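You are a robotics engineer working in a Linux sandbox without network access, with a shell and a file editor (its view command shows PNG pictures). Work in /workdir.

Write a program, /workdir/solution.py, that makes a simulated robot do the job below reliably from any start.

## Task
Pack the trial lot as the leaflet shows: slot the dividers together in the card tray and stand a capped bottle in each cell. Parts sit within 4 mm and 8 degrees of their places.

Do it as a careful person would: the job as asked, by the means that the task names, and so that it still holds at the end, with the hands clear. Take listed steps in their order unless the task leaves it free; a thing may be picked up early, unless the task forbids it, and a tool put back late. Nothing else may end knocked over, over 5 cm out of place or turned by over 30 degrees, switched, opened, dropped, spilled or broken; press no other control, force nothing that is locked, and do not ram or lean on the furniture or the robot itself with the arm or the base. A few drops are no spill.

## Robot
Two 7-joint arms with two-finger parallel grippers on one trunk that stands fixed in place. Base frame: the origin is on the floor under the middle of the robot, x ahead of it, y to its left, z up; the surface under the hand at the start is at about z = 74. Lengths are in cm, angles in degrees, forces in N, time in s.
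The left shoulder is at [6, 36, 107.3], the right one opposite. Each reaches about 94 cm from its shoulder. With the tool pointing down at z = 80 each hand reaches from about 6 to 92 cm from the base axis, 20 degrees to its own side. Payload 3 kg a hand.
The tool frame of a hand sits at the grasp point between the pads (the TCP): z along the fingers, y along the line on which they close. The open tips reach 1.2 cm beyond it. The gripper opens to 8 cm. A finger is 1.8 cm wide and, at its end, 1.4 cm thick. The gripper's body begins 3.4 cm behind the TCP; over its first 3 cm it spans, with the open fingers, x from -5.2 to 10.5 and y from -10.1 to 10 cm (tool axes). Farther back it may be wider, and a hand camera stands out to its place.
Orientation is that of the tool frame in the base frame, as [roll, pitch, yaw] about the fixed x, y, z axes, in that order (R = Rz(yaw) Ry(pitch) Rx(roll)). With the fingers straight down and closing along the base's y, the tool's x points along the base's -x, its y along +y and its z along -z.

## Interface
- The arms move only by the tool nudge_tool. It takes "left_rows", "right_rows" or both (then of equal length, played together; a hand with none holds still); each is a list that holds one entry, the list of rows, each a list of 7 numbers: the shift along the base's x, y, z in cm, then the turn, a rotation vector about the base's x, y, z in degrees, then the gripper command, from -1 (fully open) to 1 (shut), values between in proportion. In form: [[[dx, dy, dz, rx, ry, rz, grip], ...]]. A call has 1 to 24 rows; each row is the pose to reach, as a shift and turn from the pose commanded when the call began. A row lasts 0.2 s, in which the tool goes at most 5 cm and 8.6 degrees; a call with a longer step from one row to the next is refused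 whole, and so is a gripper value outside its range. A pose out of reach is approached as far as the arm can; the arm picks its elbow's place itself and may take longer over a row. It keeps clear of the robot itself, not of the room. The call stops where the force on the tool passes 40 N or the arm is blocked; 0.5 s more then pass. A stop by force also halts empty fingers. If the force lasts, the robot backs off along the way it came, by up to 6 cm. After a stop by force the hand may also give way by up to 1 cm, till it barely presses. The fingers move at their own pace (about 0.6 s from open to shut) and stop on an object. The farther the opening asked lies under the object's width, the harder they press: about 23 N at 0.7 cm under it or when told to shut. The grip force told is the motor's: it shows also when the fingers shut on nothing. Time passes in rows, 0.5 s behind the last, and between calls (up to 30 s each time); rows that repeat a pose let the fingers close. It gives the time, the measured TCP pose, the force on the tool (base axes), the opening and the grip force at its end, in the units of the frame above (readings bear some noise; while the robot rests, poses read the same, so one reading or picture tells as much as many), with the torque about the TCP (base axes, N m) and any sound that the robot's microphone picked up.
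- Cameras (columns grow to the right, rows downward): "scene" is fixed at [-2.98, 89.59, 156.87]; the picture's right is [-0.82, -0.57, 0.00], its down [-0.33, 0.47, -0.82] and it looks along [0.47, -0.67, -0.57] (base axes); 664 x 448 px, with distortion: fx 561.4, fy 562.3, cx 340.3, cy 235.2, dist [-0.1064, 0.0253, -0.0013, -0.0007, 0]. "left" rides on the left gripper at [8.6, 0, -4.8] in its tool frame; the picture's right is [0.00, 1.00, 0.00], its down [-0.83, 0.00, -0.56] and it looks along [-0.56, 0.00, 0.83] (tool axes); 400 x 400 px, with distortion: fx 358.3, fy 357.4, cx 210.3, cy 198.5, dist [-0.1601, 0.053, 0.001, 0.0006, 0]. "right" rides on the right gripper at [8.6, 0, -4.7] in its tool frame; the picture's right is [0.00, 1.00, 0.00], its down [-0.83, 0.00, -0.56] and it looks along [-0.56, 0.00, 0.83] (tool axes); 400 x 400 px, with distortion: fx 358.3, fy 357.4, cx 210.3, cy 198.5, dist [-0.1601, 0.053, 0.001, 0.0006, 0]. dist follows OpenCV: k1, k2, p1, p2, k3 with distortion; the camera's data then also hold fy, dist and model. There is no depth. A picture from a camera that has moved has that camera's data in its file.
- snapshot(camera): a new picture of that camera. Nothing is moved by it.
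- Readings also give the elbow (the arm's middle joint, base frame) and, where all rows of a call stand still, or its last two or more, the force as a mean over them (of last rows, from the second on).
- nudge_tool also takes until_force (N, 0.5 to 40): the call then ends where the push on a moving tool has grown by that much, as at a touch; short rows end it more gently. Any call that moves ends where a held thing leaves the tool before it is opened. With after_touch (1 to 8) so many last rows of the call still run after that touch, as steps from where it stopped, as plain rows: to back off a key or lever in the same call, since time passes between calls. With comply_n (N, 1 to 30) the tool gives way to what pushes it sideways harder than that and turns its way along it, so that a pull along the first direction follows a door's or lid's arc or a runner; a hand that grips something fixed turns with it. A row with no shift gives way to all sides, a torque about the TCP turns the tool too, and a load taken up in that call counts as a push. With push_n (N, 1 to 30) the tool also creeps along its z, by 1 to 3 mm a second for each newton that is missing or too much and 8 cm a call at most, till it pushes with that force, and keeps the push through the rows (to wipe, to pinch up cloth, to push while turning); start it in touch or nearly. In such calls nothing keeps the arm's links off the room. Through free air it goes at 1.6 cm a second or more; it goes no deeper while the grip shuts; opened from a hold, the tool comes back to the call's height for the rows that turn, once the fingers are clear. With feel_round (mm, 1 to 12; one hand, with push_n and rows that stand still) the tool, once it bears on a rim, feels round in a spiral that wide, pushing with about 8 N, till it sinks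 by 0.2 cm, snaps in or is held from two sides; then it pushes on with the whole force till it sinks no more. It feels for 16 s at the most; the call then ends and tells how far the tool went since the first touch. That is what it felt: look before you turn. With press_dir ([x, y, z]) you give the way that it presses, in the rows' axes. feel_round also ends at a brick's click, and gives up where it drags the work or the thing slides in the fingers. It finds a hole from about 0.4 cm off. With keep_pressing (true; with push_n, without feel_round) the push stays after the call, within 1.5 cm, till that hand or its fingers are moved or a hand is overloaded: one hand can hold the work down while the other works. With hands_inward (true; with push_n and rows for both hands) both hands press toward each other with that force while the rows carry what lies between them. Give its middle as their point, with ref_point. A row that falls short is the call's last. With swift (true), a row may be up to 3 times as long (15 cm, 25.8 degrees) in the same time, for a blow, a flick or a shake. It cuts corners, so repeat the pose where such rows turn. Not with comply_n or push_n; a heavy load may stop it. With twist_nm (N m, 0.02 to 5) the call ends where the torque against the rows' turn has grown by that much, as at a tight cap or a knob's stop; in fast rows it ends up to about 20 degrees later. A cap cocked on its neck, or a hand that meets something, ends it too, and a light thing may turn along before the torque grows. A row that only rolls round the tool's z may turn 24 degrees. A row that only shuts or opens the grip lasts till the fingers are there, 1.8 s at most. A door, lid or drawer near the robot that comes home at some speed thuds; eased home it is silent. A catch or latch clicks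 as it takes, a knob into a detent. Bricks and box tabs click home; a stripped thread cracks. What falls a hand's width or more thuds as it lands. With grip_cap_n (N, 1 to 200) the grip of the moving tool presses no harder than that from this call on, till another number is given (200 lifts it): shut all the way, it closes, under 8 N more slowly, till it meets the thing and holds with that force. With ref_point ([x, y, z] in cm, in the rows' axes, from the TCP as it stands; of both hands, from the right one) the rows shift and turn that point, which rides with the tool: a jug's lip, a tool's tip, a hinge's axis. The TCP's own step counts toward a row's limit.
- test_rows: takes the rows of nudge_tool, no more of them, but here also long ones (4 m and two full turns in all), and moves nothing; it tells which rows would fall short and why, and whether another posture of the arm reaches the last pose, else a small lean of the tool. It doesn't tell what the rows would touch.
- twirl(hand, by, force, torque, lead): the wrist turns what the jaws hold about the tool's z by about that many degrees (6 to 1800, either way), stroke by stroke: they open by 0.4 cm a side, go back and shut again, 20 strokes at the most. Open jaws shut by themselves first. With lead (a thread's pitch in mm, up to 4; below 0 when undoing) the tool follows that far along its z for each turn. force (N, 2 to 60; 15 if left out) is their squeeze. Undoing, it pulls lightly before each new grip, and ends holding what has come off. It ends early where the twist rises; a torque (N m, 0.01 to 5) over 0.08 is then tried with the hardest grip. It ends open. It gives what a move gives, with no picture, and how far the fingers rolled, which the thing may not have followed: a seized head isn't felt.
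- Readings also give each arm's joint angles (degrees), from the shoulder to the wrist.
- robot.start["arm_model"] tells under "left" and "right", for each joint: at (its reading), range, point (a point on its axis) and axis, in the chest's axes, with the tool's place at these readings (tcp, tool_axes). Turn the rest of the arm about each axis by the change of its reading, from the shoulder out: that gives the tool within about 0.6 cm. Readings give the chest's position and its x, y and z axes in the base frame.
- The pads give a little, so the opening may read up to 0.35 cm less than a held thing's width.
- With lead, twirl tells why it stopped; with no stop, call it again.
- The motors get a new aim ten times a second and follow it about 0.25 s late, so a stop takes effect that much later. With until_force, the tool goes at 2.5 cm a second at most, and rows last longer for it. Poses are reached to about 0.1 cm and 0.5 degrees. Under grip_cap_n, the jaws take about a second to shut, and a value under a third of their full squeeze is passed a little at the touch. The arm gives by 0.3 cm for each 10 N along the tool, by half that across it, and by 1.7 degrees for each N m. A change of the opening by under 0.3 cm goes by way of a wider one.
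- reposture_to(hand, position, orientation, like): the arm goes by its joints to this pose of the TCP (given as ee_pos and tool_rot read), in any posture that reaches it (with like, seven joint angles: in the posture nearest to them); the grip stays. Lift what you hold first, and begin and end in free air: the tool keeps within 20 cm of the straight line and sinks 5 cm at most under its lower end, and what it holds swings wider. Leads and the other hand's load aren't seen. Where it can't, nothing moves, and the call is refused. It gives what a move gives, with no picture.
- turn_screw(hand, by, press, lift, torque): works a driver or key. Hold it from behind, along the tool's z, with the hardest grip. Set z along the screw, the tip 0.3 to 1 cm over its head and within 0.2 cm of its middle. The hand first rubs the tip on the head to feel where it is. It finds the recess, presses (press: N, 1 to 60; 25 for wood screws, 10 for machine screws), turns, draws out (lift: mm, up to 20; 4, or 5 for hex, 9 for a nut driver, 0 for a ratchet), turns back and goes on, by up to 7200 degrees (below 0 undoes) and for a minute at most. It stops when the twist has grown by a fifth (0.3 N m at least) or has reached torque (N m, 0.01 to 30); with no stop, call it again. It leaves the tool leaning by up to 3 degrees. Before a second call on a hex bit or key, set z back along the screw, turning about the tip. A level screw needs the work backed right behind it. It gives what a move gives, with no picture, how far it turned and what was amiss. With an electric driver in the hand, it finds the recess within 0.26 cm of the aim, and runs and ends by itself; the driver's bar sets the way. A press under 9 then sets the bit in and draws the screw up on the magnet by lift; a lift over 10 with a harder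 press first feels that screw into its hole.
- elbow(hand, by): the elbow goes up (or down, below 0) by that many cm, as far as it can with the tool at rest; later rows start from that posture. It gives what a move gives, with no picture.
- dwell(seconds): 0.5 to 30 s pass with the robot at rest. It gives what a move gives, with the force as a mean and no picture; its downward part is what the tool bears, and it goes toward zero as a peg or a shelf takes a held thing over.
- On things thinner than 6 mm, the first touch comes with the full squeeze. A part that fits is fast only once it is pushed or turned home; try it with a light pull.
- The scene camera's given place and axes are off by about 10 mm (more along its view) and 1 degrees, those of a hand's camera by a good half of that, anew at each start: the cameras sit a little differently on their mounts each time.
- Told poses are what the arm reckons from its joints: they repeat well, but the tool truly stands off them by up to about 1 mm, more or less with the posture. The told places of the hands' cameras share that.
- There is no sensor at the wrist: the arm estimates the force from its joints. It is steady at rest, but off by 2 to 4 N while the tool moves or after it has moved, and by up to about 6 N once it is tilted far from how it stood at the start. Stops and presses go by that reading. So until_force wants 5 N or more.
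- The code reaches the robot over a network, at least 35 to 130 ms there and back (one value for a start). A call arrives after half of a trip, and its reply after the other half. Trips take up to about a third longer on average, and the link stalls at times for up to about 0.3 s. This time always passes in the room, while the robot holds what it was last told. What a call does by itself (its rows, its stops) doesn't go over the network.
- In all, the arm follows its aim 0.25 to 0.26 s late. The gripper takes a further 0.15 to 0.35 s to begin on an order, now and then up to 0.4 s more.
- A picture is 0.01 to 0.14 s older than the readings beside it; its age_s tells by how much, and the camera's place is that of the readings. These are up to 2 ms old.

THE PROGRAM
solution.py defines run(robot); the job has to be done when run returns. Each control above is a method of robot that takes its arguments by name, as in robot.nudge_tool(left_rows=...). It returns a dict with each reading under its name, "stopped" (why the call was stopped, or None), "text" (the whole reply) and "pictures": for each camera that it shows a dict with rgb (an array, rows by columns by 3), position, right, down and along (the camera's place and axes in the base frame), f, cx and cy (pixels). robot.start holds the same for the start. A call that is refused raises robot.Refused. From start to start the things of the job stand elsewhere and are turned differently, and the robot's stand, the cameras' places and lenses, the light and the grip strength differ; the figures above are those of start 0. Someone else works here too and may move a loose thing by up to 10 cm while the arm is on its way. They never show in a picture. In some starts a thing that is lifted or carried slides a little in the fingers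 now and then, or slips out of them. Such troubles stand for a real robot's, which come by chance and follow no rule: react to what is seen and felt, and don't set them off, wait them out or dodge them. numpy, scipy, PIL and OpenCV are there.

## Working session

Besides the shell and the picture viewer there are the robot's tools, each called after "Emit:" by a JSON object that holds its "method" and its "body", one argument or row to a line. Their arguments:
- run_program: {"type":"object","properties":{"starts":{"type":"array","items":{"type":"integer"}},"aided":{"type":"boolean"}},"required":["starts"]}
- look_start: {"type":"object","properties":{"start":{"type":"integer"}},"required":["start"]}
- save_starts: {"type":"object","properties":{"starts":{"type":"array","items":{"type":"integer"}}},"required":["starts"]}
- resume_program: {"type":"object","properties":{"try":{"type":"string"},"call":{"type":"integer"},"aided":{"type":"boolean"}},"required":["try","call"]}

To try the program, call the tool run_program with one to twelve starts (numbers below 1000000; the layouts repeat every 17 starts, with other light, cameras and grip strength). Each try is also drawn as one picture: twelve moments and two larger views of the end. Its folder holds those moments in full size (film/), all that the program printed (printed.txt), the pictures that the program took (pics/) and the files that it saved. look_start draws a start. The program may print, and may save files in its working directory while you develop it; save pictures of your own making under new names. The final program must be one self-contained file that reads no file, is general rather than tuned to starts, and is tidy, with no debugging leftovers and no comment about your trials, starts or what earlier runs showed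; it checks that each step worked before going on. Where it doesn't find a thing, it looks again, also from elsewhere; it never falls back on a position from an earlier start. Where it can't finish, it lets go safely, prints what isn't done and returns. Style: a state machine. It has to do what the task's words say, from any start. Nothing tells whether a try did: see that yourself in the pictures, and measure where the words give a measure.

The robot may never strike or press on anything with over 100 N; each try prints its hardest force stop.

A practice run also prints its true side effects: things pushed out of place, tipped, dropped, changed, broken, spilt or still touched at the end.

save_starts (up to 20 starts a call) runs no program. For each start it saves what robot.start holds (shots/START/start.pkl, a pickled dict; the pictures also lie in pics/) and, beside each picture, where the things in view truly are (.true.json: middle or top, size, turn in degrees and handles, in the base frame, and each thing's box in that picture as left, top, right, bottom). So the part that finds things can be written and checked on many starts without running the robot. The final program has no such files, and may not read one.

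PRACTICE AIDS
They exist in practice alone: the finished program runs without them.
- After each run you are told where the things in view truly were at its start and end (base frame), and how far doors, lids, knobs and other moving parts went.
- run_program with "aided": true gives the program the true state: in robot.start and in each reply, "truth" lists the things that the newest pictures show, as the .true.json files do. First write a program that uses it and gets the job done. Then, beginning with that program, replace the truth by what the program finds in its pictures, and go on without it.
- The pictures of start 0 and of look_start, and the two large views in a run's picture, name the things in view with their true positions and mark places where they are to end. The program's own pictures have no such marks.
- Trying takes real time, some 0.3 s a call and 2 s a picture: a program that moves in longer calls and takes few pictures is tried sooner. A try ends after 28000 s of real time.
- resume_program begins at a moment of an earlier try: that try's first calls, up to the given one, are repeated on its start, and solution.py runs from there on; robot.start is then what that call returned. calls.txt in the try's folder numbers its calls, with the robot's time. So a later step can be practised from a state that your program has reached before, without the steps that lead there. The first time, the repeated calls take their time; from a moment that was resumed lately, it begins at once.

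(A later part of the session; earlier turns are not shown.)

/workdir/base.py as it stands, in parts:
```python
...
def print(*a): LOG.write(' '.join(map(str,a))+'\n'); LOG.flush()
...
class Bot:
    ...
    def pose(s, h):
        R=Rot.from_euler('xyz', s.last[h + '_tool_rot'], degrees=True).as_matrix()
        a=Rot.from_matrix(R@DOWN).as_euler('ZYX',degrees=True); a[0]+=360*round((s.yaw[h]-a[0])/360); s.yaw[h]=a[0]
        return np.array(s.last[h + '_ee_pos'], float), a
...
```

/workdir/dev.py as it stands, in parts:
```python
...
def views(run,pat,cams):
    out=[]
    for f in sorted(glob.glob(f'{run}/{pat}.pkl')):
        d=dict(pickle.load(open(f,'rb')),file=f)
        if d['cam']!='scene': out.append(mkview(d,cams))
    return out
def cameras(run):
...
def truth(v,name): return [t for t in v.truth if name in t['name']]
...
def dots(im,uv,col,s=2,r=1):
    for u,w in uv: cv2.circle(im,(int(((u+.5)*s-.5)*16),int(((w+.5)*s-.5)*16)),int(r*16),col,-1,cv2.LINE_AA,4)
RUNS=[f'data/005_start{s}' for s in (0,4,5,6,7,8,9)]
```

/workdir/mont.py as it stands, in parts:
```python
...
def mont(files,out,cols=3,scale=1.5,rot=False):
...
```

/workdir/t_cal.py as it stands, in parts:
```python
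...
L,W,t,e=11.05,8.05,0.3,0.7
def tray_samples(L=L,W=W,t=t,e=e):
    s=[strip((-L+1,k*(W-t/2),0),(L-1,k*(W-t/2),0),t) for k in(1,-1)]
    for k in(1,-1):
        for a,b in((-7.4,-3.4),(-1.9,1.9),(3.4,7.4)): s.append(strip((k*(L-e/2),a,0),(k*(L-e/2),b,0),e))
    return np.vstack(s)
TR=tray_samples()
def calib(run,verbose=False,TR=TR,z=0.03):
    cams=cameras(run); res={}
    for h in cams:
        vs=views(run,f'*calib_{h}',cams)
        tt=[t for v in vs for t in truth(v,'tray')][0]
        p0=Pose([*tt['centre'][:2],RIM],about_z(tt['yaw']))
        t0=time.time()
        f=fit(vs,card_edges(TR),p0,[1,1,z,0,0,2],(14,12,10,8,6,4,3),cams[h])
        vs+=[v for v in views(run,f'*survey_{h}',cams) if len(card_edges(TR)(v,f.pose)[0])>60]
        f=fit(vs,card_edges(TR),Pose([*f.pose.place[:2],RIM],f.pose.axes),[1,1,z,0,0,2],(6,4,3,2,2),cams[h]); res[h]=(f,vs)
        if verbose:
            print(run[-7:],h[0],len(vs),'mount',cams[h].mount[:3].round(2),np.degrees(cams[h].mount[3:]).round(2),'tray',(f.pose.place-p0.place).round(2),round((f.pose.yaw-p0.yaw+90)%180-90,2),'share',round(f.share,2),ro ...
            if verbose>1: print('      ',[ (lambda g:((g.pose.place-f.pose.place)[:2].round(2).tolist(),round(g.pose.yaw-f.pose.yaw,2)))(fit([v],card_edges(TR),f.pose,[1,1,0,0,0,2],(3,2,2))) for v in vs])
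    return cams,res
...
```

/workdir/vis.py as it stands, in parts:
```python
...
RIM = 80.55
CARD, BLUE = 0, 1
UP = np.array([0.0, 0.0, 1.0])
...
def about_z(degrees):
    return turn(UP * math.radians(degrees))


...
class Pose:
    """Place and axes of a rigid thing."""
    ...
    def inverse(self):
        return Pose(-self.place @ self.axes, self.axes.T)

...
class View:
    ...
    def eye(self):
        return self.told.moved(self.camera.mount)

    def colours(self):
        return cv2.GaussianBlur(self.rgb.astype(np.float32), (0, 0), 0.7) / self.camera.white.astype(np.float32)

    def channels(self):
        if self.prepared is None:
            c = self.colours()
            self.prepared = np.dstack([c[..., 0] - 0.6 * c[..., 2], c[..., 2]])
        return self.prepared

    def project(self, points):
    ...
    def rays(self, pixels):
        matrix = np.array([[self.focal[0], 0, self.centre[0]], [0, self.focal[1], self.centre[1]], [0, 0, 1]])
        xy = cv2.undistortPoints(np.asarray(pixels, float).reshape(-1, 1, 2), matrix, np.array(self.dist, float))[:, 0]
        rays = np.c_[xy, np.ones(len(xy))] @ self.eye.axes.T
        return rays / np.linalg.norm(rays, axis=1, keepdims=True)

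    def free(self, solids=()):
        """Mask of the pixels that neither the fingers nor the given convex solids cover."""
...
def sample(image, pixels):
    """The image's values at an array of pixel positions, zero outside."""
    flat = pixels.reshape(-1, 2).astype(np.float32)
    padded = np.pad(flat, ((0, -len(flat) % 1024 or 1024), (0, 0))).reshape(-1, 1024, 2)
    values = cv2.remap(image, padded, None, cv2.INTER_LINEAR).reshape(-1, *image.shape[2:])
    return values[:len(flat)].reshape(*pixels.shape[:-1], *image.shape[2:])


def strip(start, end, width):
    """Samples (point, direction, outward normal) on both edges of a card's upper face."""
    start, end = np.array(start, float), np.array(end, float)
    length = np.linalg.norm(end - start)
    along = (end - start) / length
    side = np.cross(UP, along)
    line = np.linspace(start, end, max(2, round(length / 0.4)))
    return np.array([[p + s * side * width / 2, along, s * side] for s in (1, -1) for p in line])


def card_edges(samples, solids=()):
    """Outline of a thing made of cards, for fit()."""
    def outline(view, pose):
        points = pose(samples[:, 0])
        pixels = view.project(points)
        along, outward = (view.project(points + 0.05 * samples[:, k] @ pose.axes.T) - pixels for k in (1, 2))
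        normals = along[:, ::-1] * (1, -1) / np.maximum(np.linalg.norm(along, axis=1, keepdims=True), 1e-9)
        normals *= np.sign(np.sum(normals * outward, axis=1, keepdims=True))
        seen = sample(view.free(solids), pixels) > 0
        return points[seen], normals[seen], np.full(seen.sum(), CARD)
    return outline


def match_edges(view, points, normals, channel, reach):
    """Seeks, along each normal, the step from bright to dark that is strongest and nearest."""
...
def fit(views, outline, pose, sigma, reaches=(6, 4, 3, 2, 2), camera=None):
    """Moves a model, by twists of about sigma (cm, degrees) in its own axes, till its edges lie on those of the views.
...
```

View /workdir/tmp/a.png

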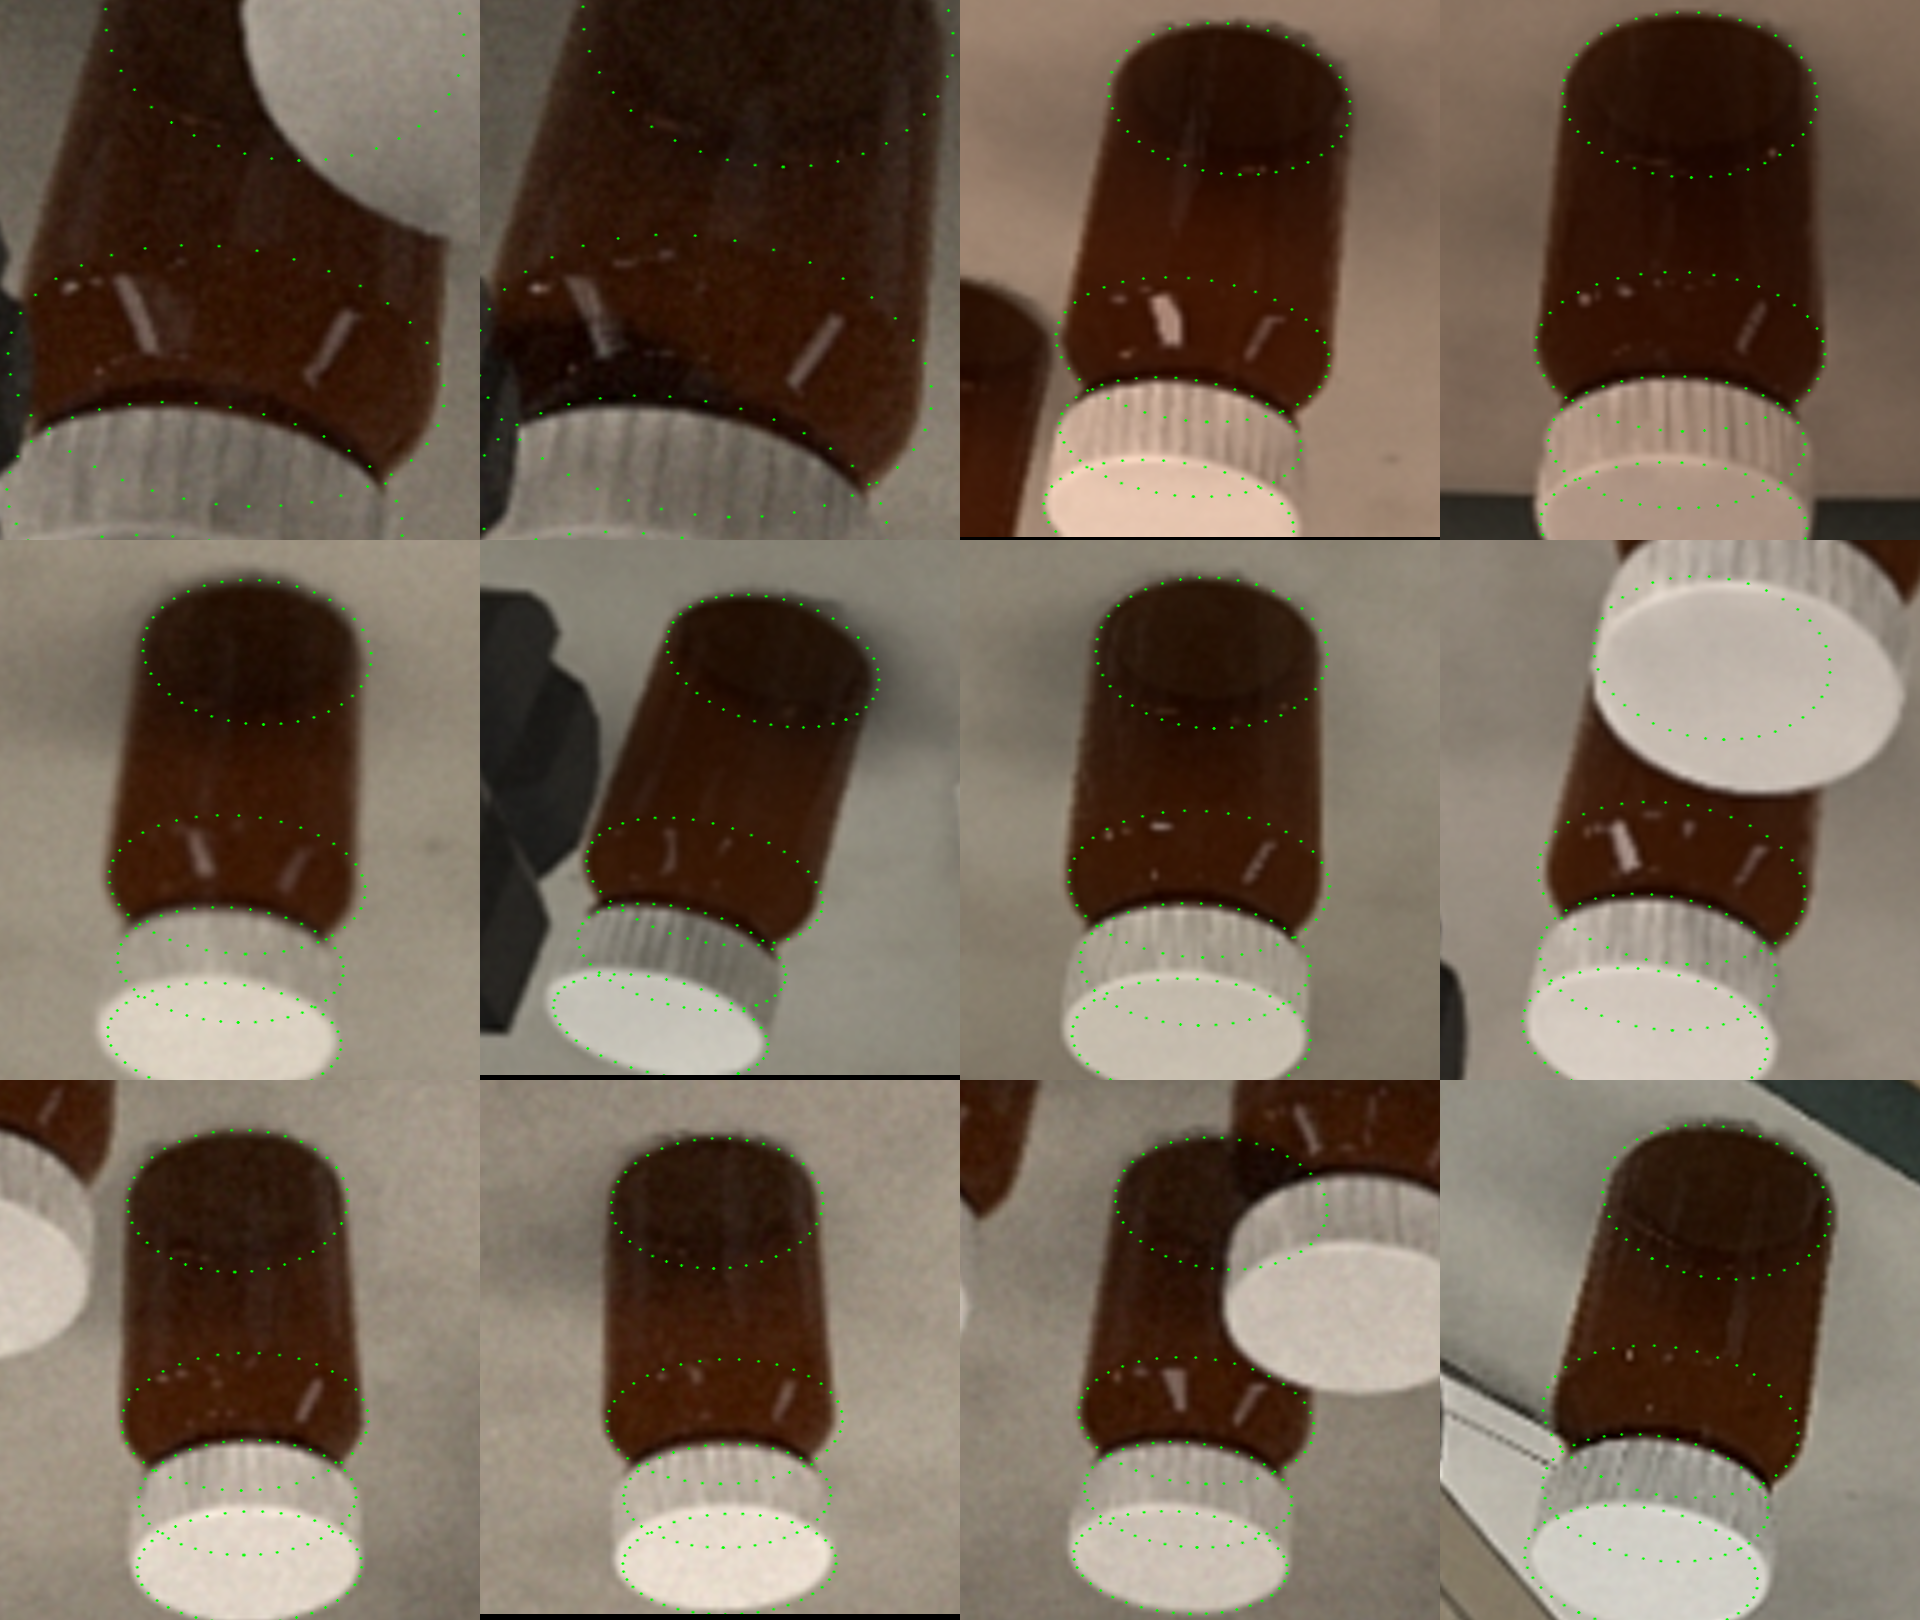

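```bash
cd /workdir && cat >> vis.py <<'EOF'


def lathe(profile):
    angles = np.linspace(0, 2 * math.pi, 36, endpoint=False)
    return np.vstack([np.c_[r * np.cos(angles), r * np.sin(angles), np.full(36, z)] for r, z in profile])


BODY = lathe([(2.0, -4.4), (2.3, -4.0), (2.3, 1.4), (1.5, 2.5)])
CAP = lathe([(2.05, 3.0), (2.05, 4.4)])


def silhouette(view, solid):
    """Evenly spaced points round a convex solid's outline, and the outward normals in the picture."""
    pixels = view.project(solid)
    loop = cv2.convexHull(pixels.astype(np.float32), returnPoints=False)[:, 0]
    loop = np.r_[loop, loop[0]]
    sides = np.diff(pixels[loop], axis=0)
    marks = np.r_[0, np.cumsum(np.linalg.norm(sides, axis=1))]
    at = np.linspace(0, marks[-1], 60, endpoint=False)
    side = sides[np.minimum(np.searchsorted(marks, at, side="right") - 1, len(sides) - 1)]
    points = np.stack([np.interp(at, marks, solid[loop, k]) for k in range(3)], 1)
    return points, side[:, ::-1] * (1, -1) / np.maximum(np.linalg.norm(side, axis=1, keepdims=True), 1e-9)


def bottle_edges(solids=()):
    """Outline of a bottle, for fit(): the cap is bluer than what lies round it, and the amber body is less blue."""
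    def outline(view, pose):
        body, cap = pose(BODY), pose(CAP)
        cap_in_front = pose.inverse()(view.eye.place)[2] > 2.0
        points, normals = [], []
        for solid, sign, cover in ((cap, 1, [] if cap_in_front else [body]), (body, -1, [cap] if cap_in_front else [])):
            rim, outward = silhouette(view, solid)
            seen = sample(view.free(list(solids) + cover), view.project(rim)) > 0
            points.append(rim[seen])
            normals.append(sign * outward[seen])
        points = np.vstack(points)
        return points, np.vstack(normals), np.full(len(points), BLUE)
    return outline
EOF
cat > t_bot2.py <<'EOF'
from t_cal import *
import vis
items=[]
for run in RUNS:
    cams,res=calib(run)
    for v in views(run,'*_b*_far*',cams)[::2]+views(run,'*_b*_near*',cams)[::2]+views(run,'*calib*',cams)+views(run,'*survey*',cams)[::2]:
        for t in truth(v,'bottle'):
            if t['tilt']>0 or abs(t['centre'][2]-78.4)>.01: continue
            c=np.array(t['centre'])
            uv=v.project(np.array([c+[0,0,4.4],c-[0,0,4.4]]))
            if (sample(v.free(),uv)>0).all(): items.append((v,c))
items=items[::2]; print(len(items))
def model(x):
    vis.BODY=lathe([(x[0],-4.4),(x[1],x[2]),(x[1],x[3]),(x[4],2.5)]); vis.CAP=lathe([(x[5],x[6]),(x[5],x[7])])
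x=np.array([2.0,2.3,-4.0,1.4,1.5,2.05,3.0,4.4])
for it in range(4):
    model(x); A=[];b=[];errs=[];sh=[]
    for v,c in items:
        model(x); f=fit([v],bottle_edges(),Pose(c),[.3,.3,0,0,0,0],(4,3,2)); errs.append(f.pose.place[:2]-c[:2]); sh.append(f.share)
        P,N,C=bottle_edges()(v,f.pose); s,w,G=match_edges(v,P,N,C,2); uv=v.project(P)
        q=f.pose.inverse()(P); iscap=q[:,2]>2.6; cols=[]
        def dist(): 
            H=[cv2.convexHull(v.project(f.pose(S)).astype(np.float32)) for S in(vis.BODY,vis.CAP)]
            return np.array([cv2.pointPolygonTest(H[int(k)],tuple(map(float,p)),True)*(1 if k else -1) for p,k in zip(uv,iscap)])
        d0=dist()
        for k in range(8):
            y=x.copy(); y[k]+=.03; model(y); cols.append((dist()-d0)/.03)
        J=np.array(cols).T; w=w/(1+s**2)**2; Wt=np.sqrt(w)[:,None]
        Gw=G[:,:2]*Wt; Pr=np.eye(len(w))-Gw@np.linalg.inv(Gw.T@Gw+np.eye(2)*400)@Gw.T
        A.append(Pr@(J*Wt)); b.append(Pr@(s*Wt[:,0]))
    A=np.vstack(A);b=np.concatenate(b); dx=np.linalg.solve(A.T@A+np.eye(8)*30,A.T@b); x+=dx
    errs=np.array(errs); print(x.round(3),'err',errs.mean(0).round(3),errs.std(0).round(3),np.abs(errs).max(),np.percentile(sh,[0,5,50]).round(2))
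EOF
python3 t_bot2.py
```

```text
79
[ 1.923  2.312 -3.877  1.432  1.529  2.048  3.134  4.405] err [-0.024 -0.01 ] [0.066 0.088] 0.2796797796446242 [0.33 0.46 0.95]
[ 1.876  2.314 -3.808  1.462  1.583  2.046  3.192  4.421] err [-0.047 -0.005] [0.069 0.089] 0.3474247236537167 [0.64 0.72 0.97]
[ 1.852  2.313 -3.775  1.48   1.627  2.046  3.218  4.43 ] err [-0.066 -0.005] [0.079 0.092] 0.379901401673294 [0.63 0.75 0.97]
[ 1.838  2.313 -3.757  1.489  1.654  2.046  3.231  4.436] err [-0.075 -0.005] [0.085 0.094] 0.3935005165825771 [0.63 0.73 0.97]
```

```bash
cd /workdir && python3 - <<'EOF'
import re
s=open('vis.py').read()
s=s.replace("BODY = lathe([(2.0, -4.4), (2.3, -4.0), (2.3, 1.4), (1.5, 2.5)])","BODY = lathe([(1.92, -4.4), (2.31, -3.9), (2.31, 1.43), (1.53, 2.5)])").replace("CAP = lathe([(2.05, 3.0), (2.05, 4.4)])","CAP = lathe([(2.05, 3.13), (2.05, 4.4)])")
open('vis.py','w').write(s)
EOF
cat > t_div.py <<'EOF'
from t_cal import *
out=[]
for run in RUNS:
    cams,res=calib(run)
    for v in views(run,'*survey_left',cams)+views(run,'*calib*',cams):
        ds=truth(v,'divider'); ds=[d for d in ds if 'stand' not in d['name']]
        if len(ds)<5: continue
        for d in (ds[0],ds[-1]):
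            p=Pose(d['centre'],about_z(d['yaw'])); e=p.inverse()(v.eye.place); oth=p.inverse()(np.array(ds[2]['centre']))
            g=np.stack(np.meshgrid(np.arange(-12,12,.03),[np.sign(e[1])*.15],np.arange(3.6,-3.6,-.03)),-1)[0].transpose(1,0,2)
            uv=v.project(p(g))
            if e[1]*oth[1]<0 and sample(v.free(),uv).mean()>.97: out.append((abs(e[1])/np.linalg.norm(e)**2,d['name'],sample(v.colours(),uv)))
out.sort(key=lambda x:-x[0])
ims=[np.clip(o[2][...,::-1]*220,0,255).astype(np.uint8) for n in('long','short') for o in [o for o in out if n in o[1]][:4]]
mont(ims,'tmp/a.png',2,1)
EOF
python3 t_div.py; ls runs/003_start0 runs/002_start0
```

```text
runs/002_start0:
a.pkl
b.pkl
b2.pkl
c.pkl
c2.pkl
calls.txt
d.pkl
e.pkl
f.pkl
film
film.png
g.pkl
h.pkl
i.pkl
j.pkl
k.pkl
pics
printed.txt
solution.py

runs/003_start0:
a0.pkl
a1.pkl
a2.pkl
a3.pkl
a4.pkl
a5.pkl
ar.pkl
b0.pkl
b1.pkl
b2.pkl
b3.pkl
b4.pkl
b5.pkl
br.pkl
c0.pkl
c1.pkl
c2.pkl
c3.pkl
c4.pkl
c5.pkl
calls.txt
cr.pkl
d0.pkl
d1.pkl
d2.pkl
d3.pkl
d4.pkl
d5.pkl
dr.pkl
e0.pkl
e1.pkl
e2.pkl
e3.pkl
e4.pkl
e5.pkl
er.pkl
film
film.png
pics
printed.txt
solution.py
top.pkl
top2.pkl
```

View /workdir/tmp/a.png

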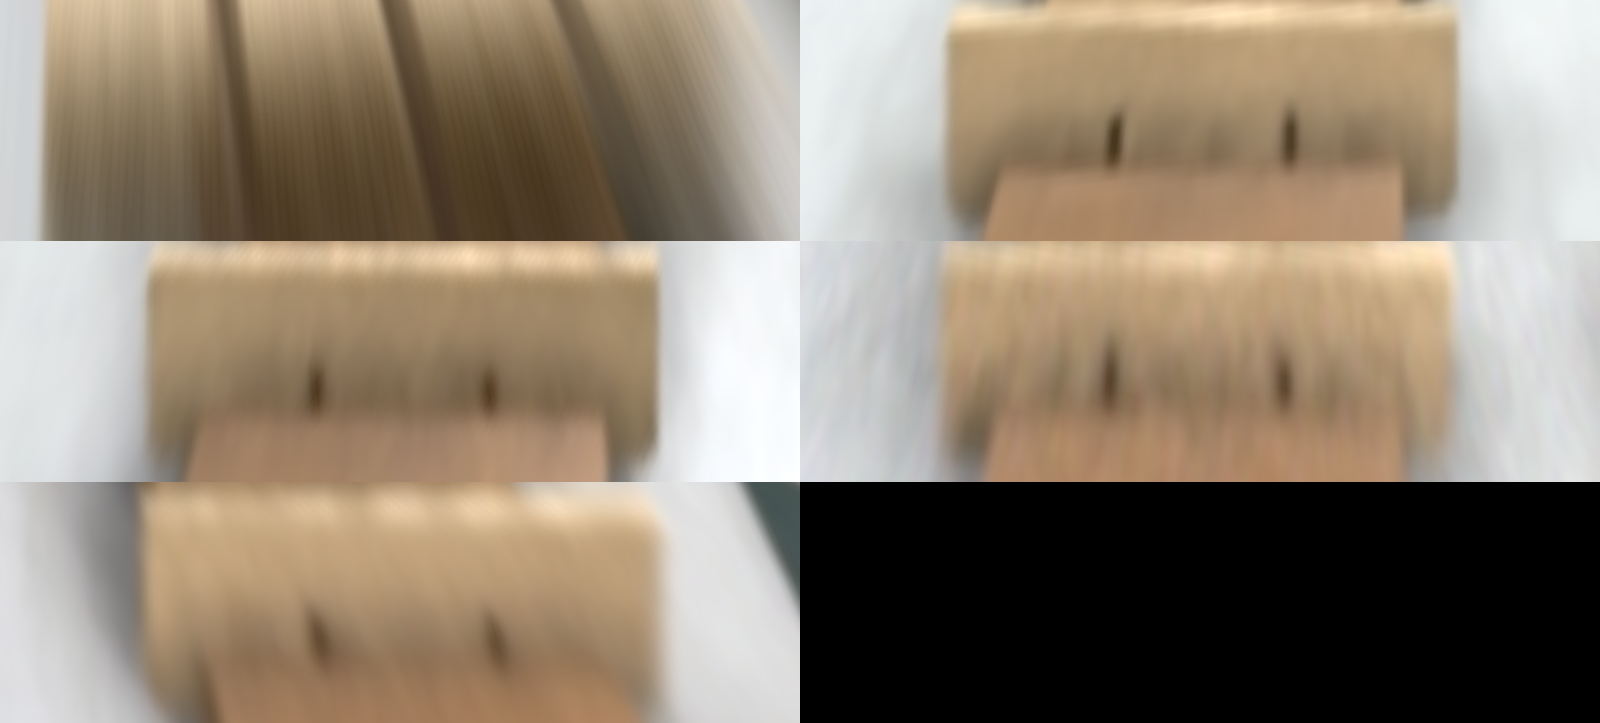

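```bash
cd /workdir && python3 - <<'EOF'
s=open('vis.py').read()
a=s.index('def strip(');b=s.index('def card_edges')
s=s[:a]+'''def strip(start, end, width, ends=True):
    """Samples (point, direction, outward normal) round a level strip: the upper face of a card on edge."""
    start, end = np.array([*start, 0.0]), np.array([*end, 0.0])
    length = np.linalg.norm(end - start)
    along = (end - start) / length
    side = np.cross(UP, along)
    line = np.linspace(start + 0.3 * along, end - 0.3 * along, round(length / 0.4))
    samples = [[p + s * side * width / 2, along, s * side] for s in (1, -1) for p in line]
    if ends:
        samples += [[p + s * side, side, k * along] for p, k in ((start, -1), (end, 1)) for s in (-0.03, 0, 0.03)]
    return np.array(samples)


'''+s[b:]
open('vis.py','w').write(s)
s=open('t_cal.py').read()
a=s.index('def tray_samples');b=s.index('def calib')
s=s[:a]+'''TR=np.vstack([strip((-10.8,k*7.9),(10.8,k*7.9),0.3,False) for k in(1,-1)]+[strip((k*10.7,a),(k*10.7,b),.7,False) for k in(1,-1) for a,b in((-7.7,-3.1),(-2.1,2.1),(3.1,7.7))])
SHORT=strip((-7.65,0),(7.65,0),.3)
LONG=np.vstack([strip((a,0),(b,0),.3) for a,b in((-10.7,-5.75),(-4.75,-.5),(.5,4.75),(5.75,10.7))])
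'''+s[b:]
open('t_cal.py','w').write(s)
EOF
cat > t_div.py <<'EOF'
from t_cal import *
acc={'long':[], 'short':[]}
for run in RUNS:
    cams,res=calib(run); rows=[]
    for v in views(run,'*survey_left',cams)+views(run,'*_d*_far*',cams):
        ds=truth(v,'divider'); ds=[d for d in ds if 'stand' not in d['name'] and d['centre'][2]>77.6]
        for d in ds:
            n=d['name'].split()[0]; M=LONG if n=='long' else SHORT
            p=Pose([*d['centre'][:2],80.6],about_z(d['yaw'])); f=fit([v],card_edges(M),p,[.5,.5,0,0,0,2],(4,3,2,2))
            g=np.stack(np.meshgrid(np.arange(-12,12.001,.02),np.arange(-1,1.001,.02),[0]),-1)[:,:,0]
            uv=v.project(f.pose(g)); m=sample(v.free(),uv)
            if m.mean()>.6:
                acc[n].append((sample(v.colours(),uv)*m[...,None],m))
                rows.append((v.tag,n,*(p.inverse()*f.pose).place[:2],(p.inverse()*f.pose).yaw,f.share,f.spread[0]))
    for tag in('survey','far'):
        a=np.array([r[2:] for r in rows if tag in r[0]]); print(run[-7:],tag,len(a),a.mean(0).round(2),a.std(0).round(2),a[:,3].min().round(2))
ims=[]
for n in acc:
    a=sum(x for x,m in acc[n])/sum(m.astype(float) for x,m in acc[n])[...,None].clip(1); a=(a+a[::-1,::-1])/2
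    ims.append(np.clip(a[...,::-1]*220,0,255).astype(np.uint8))
    k=a[...,0]-.6*a[...,2]; p=k[46:55].mean(0); d=np.gradient(p); print(n,[(round(i*.02-12,2),round(float(d[i])*50,2)) for i in range(10,610) if abs(d[i])>abs(d[i-1]) and abs(d[i])>abs(d[i+1]) and abs(d[i])>.003])
mont(ims,'tmp/a.png',1,1.3)
EOF
python3 t_div.py
```

```text
_start0 survey 12 [ 0.12 -0.03 -0.16  0.96  0.05] [0.13 0.03 0.02 0.04 0.02] 0.87
_start0 far 12 [ 0.08 -0.01 -0.18  0.97  0.05] [0.03 0.04 0.05 0.03 0.02] 0.9
_start4 survey 10 [-0.1   0.01 -0.01  0.94  0.06] [0.07 0.03 0.07 0.06 0.02] 0.84
_start4 far 12 [-0.09  0.01  0.01  0.97  0.02] [0.05 0.04 0.07 0.02 0.  ] 0.92
_start5 survey 10 [-0.08 -0.12 -0.19  0.81  0.05] [0.04 0.05 0.36 0.18 0.01] 0.53
_start5 far 12 [-0.12 -0.11 -0.04  0.95  0.02] [0.05 0.04 0.08 0.04 0.  ] 0.9
_start6 survey 10 [-0.04  0.07  0.12  0.83  0.05] [0.05 0.06 0.07 0.17 0.01] 0.52
_start6 far 12 [-0.04  0.04  0.13  0.98  0.04] [0.04 0.04 0.14 0.02 0.02] 0.95
_start7 survey 11 [ 0.   -0.   -0.34  0.98  0.05] [0.02 0.03 0.04 0.03 0.02] 0.89
_start7 far 12 [ 0.08 -0.03 -0.31  0.98  0.04] [0.05 0.03 0.04 0.03 0.02] 0.9
_start8 survey 8 [ 0.03 -0.03 -0.07  0.96  0.05] [0.03 0.02 0.04 0.03 0.02] 0.88
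_start8 far 12 [ 0.02 -0.02  0.01  0.98  0.04] [0.03 0.04 0.07 0.03 0.02] 0.9
_start9 survey 10 [-0.02  0.01  0.29  0.96  0.05] [0.07 0.05 0.05 0.05 0.02] 0.84
_start9 far 12 [-0.05  0.03  0.26  0.96  0.05] [0.11 0.03 0.12 0.03 0.02] 0.9
long [(-10.7, 0.5), (-5.76, -0.7), (-4.76, 0.65), (-0.5, -0.76)]
short [(-7.64, 0.78)]
```

View /workdir/tmp/a.png

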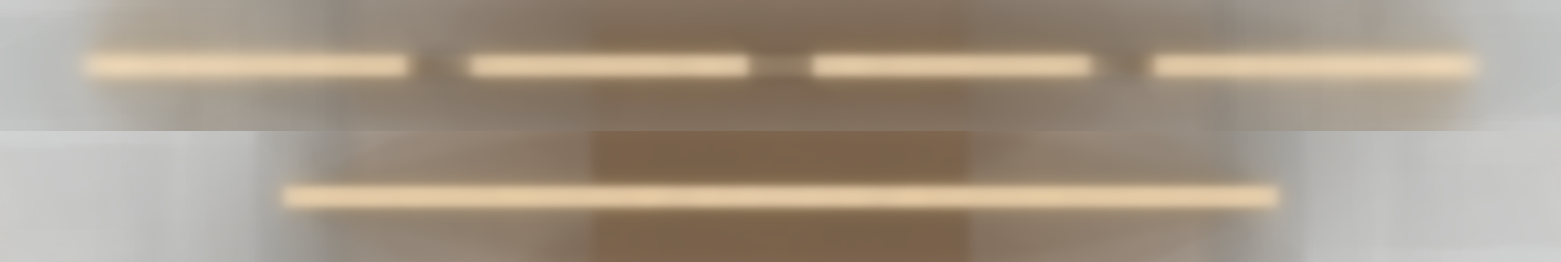

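```bash
cd /workdir && cat >> vis.py <<'EOF'


def level_grid(centre, span, step, height):
    ticks = np.arange(-round(span / step), round(span / step) + 1) * step
    x, y = np.meshgrid(centre[0] + ticks, centre[1] + ticks, indexing="ij")
    return np.dstack([x, y, np.full_like(x, height)])


def peaks(score, apart, count):
    """Indices of the highest values of a map, at least so many cells apart."""
    score, found = score.astype(np.float32), []
    for _ in range(count):
        i, j = np.unravel_index(np.argmax(score), score.shape)
        found.append((i, j))
        cv2.circle(score, (int(j), int(i)), round(apart), -1.0, -1)
    return found


def search(view, samples, channel, centre, radius, height, yaws=(0,), count=1, step=0.15):
    """Tries a level outline at every place round a centre and at every yaw; gives the best (score, pose) pairs."""
    margin = round(np.linalg.norm(samples[:, 0], axis=1).max() / step) + 1
    grid = level_grid(centre, radius + margin * step, step, height)
    pixels = view.project(grid)
    seen = cv2.erode(sample(view.free(), pixels), np.ones((3, 3)))
    gx, gy = np.gradient(cv2.GaussianBlur(sample(view.channels()[..., channel].copy(), pixels), (0, 0), 0.6))
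    size = np.hypot(gx, gy) + 1e-6
    strength = seen * np.clip(size / 0.04, 0, 1)
    facing = [cv2.dilate(strength * np.clip(-(gx * math.cos(a) + gy * math.sin(a)) / size, 0, 1) ** 6, np.ones((3, 3)))
              for a in np.radians(np.arange(0, 360, 10))]
    width = len(grid) - 2 * margin
    scores = np.zeros((len(yaws), width, width), np.float32)
    for score, yaw in zip(scores, yaws):
        turned = samples @ about_z(yaw).T
        bins = np.round(np.degrees(np.arctan2(turned[:, 2, 1], turned[:, 2, 0])) / 10).astype(int) % 36
        for (i, j), k in zip(np.round(turned[:, 0, :2] / step).astype(int) + margin, bins):
            score += facing[k][i:i + width, j:j + width]
    best = scores.max(axis=0) / len(samples)
    return [(best[i, j], Pose(grid[i + margin, j + margin], about_z(yaws[np.argmax(scores[:, i, j])])))
            for i, j in peaks(best, 3.0 / step, count)]


def card_heaps(views, count):
    """The places on the table that the views agree are most covered with card."""
    grid = level_grid((60, 0), 70, 1.0, 77.5)
    hits, looks = np.zeros(grid.shape[:2]), np.zeros(grid.shape[:2])
    for view in views:
        red, green, blue = view.colours().transpose(2, 0, 1)
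        card = (red > 1.3 * blue) & (red < 1.5 * green) & (red > 0.2)
        pixels = view.project(grid)
        hits += sample(card * view.free(), pixels)
        looks += sample(view.free(), pixels)
    cover = cv2.GaussianBlur((hits / (looks + 0.3)) ** 2, (0, 0), 5)
    return [grid[i, j] for i, j in peaks(cover, 17, count)]
EOF
cat > t_coarse.py <<'EOF'
from t_cal import *
RACK=np.vstack([M+np.array([[0,k*3.6,0],[0,0,0],[0,0,0]]) for k,M in zip(range(-2,3),[SHORT]*3+[LONG]*2)])
for run in RUNS:
    cams=cameras(run); sv=views(run,'*survey*',cams)
    tt=[t for v in sv for t in truth(v,'tray')][0]; rk=[t for v in sv for t in truth(v,'stand')][0]
    hs=card_heaps(sv,3); print(run[-7:],[h[:2].tolist() for h in hs],tt['centre'][:2],rk['centre'][:2])
    for h in cams:
        for v in views(run,f'*calib_{h}',cams)[:1]:
            t0=time.time()
            r=[search(v,TR[::2],CARD,tt['centre'],7,RIM+dz,np.arange(0,180,2))[0] for dz in(-3,-1.5,0,1.5,3)]
            s,p=max(r,key=lambda x:x[0]); f=fit([v],card_edges(TR),p,[1,1,1,1,1,2])
            print('   ',h,np.round([x[0] for x in r],2),(p.place-tt['centre']).round(1),round((p.yaw-tt['yaw']+90)%180-90),round(f.share,2),round(time.time()-t0,2))
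    cams,res=calib(run)
    for v in views(run,'*survey_left',cams):
        t0=time.time()
        s,p=search(v,RACK[::3],CARD,rk['centre'],7,80.6,np.arange(0,360,2))[0]; f=fit([v],card_edges(RACK),p,[1,1,0,0,0,2])
        s2,p2=search(v,TR[::2],CARD,rk['centre'],7,80.6,np.arange(0,180,2))[0]; f2=fit([v],card_edges(TR),p2,[1,1,1,1,1,2])
        if s>.4: print('    rack',round(s,2),(f.pose.place-rk['centre']).round(1),round(f.pose.yaw-rk['yaw'])%360,round(f.share,2),'as tray',round(s2,2),round(f2.share,2),round(time.time()-t0,2))
EOF
python3 t_coarse.py
```

```text
_start0 [[56.0, -2.0], [60.0, 29.0], [109.0, 8.0]] [55.8, -2.1] [60.2, 29.9]
    left [0.56 0.56 0.82 0.44 0.42] [-0.1  0.3  3.1] 0 0.95 0.44
    right [0.62 0.87 0.79 0.49 0.46] [-0.5 -0.1  1.6] 0 0.97 0.44
    rack 0.82 [-0.1 -0.1  5.3] 0 0.94 as tray 0.31 0.25 0.23
    rack 0.96 [-0.1 -0.1  5.3] 0 0.98 as tray 0.39 0.41 0.22
    rack 0.53 [-0.  -0.1  5.3] 0 0.94 as tray 0.31 0.7 0.23
    rack 0.58 [-3.1 -4.3  5.3] 0 0.65 as tray 0.26 0.29 0.22Traceback (most recent call last):
  File "/workdir/t_coarse.py", line 5, in <module>
    tt=[t for v in sv for t in truth(v,'tray')][0]; rk=[t for v in sv for t in truth(v,'stand')][0]
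                                                       ~~~~~~~~~~~~~~~~~~~~~~~~~~~~~~~~~~~~~~~~~^^^
IndexError: list index out of range
```

```bash
cd /workdir && sed -i "s/rk=\[t for v in sv for t in truth(v,'stand')\]\[0\]/rk=[d for d in (truth(v,'divider') for v in sv) if len(d)>=5][0][2]/" t_coarse.py && python3 t_coarse.py
```

```text
_start0 [[56.0, -2.0], [60.0, 29.0], [109.0, 8.0]] [55.8, -2.1] [60.2, 29.9]
    left [0.56 0.56 0.82 0.44 0.42] [-0.1  0.3  3.1] 0 0.95 0.41
    right [0.62 0.87 0.79 0.49 0.46] [-0.5 -0.1  1.6] 0 0.97 0.41
    rack 0.82 [-0.1 -0.1  2.9] 0 0.94 as tray 0.31 0.25 0.21
    rack 0.96 [-0.1 -0.1  2.9] 0 0.98 as tray 0.39 0.41 0.21
    rack 0.53 [-0.  -0.1  2.9] 0 0.94 as tray 0.31 0.7 0.21
    rack 0.58 [-3.1 -4.3  2.9] 0 0.65 as tray 0.26 0.29 0.21
_start4 [[52.0, 1.0], [43.0, 29.0], [98.0, 16.0]] [51.7, 0.5] [41.3, 29.2]
    left [0.64 0.86 0.88 0.52 0.48] [0.1 0.  3.1] 0 0.89 0.4
    right [0.5  0.56 0.58 0.54 0.76] [-0.1 -0.3  6.1] 0 0.9 0.39
    rack 0.98 [0.  0.1 2.9] 0 0.98 as tray 0.39 0.37 0.21
    rack 0.6 [ 0.7 -5.   2.9] 0 0.6 as tray 0.33 0.33 0.21
_start5 [[60.0, 5.0], [69.0, 37.0], [59.0, 22.0]] [58.9, 5.7] [67.4, 36.4]
    left [0.6  0.77 0.83 0.51 0.55] [ 0.5 -0.3  3.1] 1 0.91 0.39
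    right [0.58 0.57 0.83 0.47 0.46] [-0.6  0.6  3.1] -1 0.98 0.4
    rack 0.8 [-0.1  0.   2.9] 0 0.53 as tray 0.3 0.17 0.21
    rack 0.94 [-0.1  0.   2.9] 0 0.92 as tray 0.39 0.3 0.22
_start6 [[50.0, 18.0], [61.0, 43.0], [106.0, 31.0]] [47.8, 17.7] [61.0, 43.0]
    left [0.58 0.66 0.81 0.53 0.46] [-0.1  0.   3.1] 0 0.87 0.39
    right [0.59 0.6  0.72 0.41 0.39] [0.  0.4 3.1] 0 0.85 0.39
    rack 0.88 [0.1 0.  2.9] 0 0.69 as tray 0.33 0.17 0.21
    rack 0.96 [ 0.  -0.   2.9] 0 0.95 as tray 0.41 0.34 0.21
_start7 [[57.0, 2.0], [51.0, 28.0], [104.0, 16.0]] [57.0, 3.4] [50.7, 28.1]
    left [0.63 0.61 0.88 0.53 0.46] [-0.8  0.   3.1] 1 0.96 0.38
    right [0.58 0.55 0.72 0.57 0.45] [ 0.1 -0.1  3.1] -1 0.95 0.39
    rack 0.94 [ 0.  -0.   2.9] 0 0.98 as tray 0.4 0.39 0.22
    rack 0.52 [0.  0.  2.9] 0 0.99 as tray 0.31 0.73 0.21
    rack 0.69 [ 0.  -0.   2.9] 0 0.96 as tray 0.31 0.29 0.22
_start8 [[61.0, 10.0], [55.0, 35.0], [107.0, 28.0]] [60.8, 9.5] [54.5, 35.8]
    left [0.6  0.62 0.96 0.58 0.48] [-0.1  0.2  3.1] 1 0.97 0.39
    right [0.57 0.6  0.79 0.47 0.43] [-0.3 -0.3  3.1] -1 1.0 0.39
    rack 0.94 [-0.  -0.1  2.9] 0 0.95 as tray 0.42 0.36 0.21
    rack 0.75 [-0.  -0.1  2.9] 0 0.98 as tray 0.32 0.48 0.21
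_start9 [[58.0, 12.0], [66.0, 44.0], [52.0, -4.0]] [57.1, 11.6] [65.6, 43.4]
    left [0.65 0.64 0.59 0.9  0.61] [0.1 0.3 4.6] 1 0.99 0.4
    right [0.62 0.84 0.55 0.46 0.43] [0.3 0.4 1.6] -1 0.99 0.4
    rack 0.94 [-0.  -0.   2.9] 0 0.94 as tray 0.36 0.33 0.21
    rack 0.97 [0.1 0.1 2.9] 0 0.98 as tray 0.38 0.3 0.21
```

```bash
cd /workdir && cat > t_leaf.py <<'EOF'
from t_cal import *
import itertools
def tall_points(views):
    sift=cv2.SIFT_create(contrastThreshold=0.02); feats=[]
    for v in views:
        k,d=sift.detectAndCompute(cv2.resize(cv2.cvtColor(v.rgb,cv2.COLOR_RGB2GRAY),None,fx=1,fy=1),v.free())
        if len(k)>5: feats.append((v.eye.place,v.rays([p.pt for p in k]),d))
    out=[]
    for (a,ra,da),(b,rb,db) in itertools.combinations(feats,2):
        if not 8<np.linalg.norm(a-b)<45: continue
        for m,n in cv2.BFMatcher().knnMatch(da,db,k=2):
            if m.distance<0.8*n.distance:
                A=np.c_[ra[m.queryIdx],-rb[m.trainIdx]]; t=np.linalg.lstsq(A,b-a,rcond=None)[0]
                p,q=a+t[0]*ra[m.queryIdx],b+t[1]*rb[m.trainIdx]
                if t.min()>10 and np.linalg.norm(p-q)<1.5: out.append((p+q)/2)
    out=np.array(out); return out[(out[:,2]>76)&(out[:,2]<103)]
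ims=[]
for run in RUNS:
  for cal in (0,1):
    cams=calib(run)[0] if cal else cameras(run); sv=views(run,'*survey*',cams)
    lf=[t for v in views(run,'*',cams) for t in truth(v,'leaflet')][0]
    t0=time.time(); P=tall_points(sv); q=Pose(lf['centre'],about_z(lf['yaw'])).inverse()(P)
    m=(np.abs(q[:,0])<22)&(np.abs(q[:,1])<11); c=np.polyfit(q[m,2],q[m,1],1) if m.sum()>2 else 0
    print(run[-7:],lf['centre'],lf['yaw'],lf['size'],len(P),m.sum(),np.round(c,2),q[m].min(0).round(0),q[m].max(0).round(0),round(time.time()-t0,1))
    im=np.zeros((300,900,3),np.uint8); dots(im,np.c_[q[:,0]*6+200,150-q[:,2]*6],(255,255,255),1,1.5); dots(im,np.c_[q[:,1]*6+700,150-q[:,2]*6],(0,255,0),1,1.5); ims.append(im)
mont(ims,'tmp/a.png',2,.8)
EOF
python3 t_leaf.py
```

```text
_start0 [93.8, -6.2, 87.3] -85.0 [42.0, 19.3, 26.5] 116 57 [ 0.47 -2.28] [-18.  -9. -11.] [20. 10.  3.] 0.2
_start0 [93.8, -6.2, 87.3] -85.0 [42.0, 19.3, 26.5] 98 38 [ 0.37 -3.54] [-18. -11. -11.] [13.  0.  4.] 0.2Traceback (most recent call last):
  File "/workdir/t_leaf.py", line 21, in <module>
    lf=[t for v in views(run,'*',cams) for t in truth(v,'leaflet')][0]
       ~~~~~~~~~~~~~~~~~~~~~~~~~~~~~~~~~~~~~~~~~~~~~~~~~~~~~~~~~~~~^^^
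IndexError: list index out of range
```

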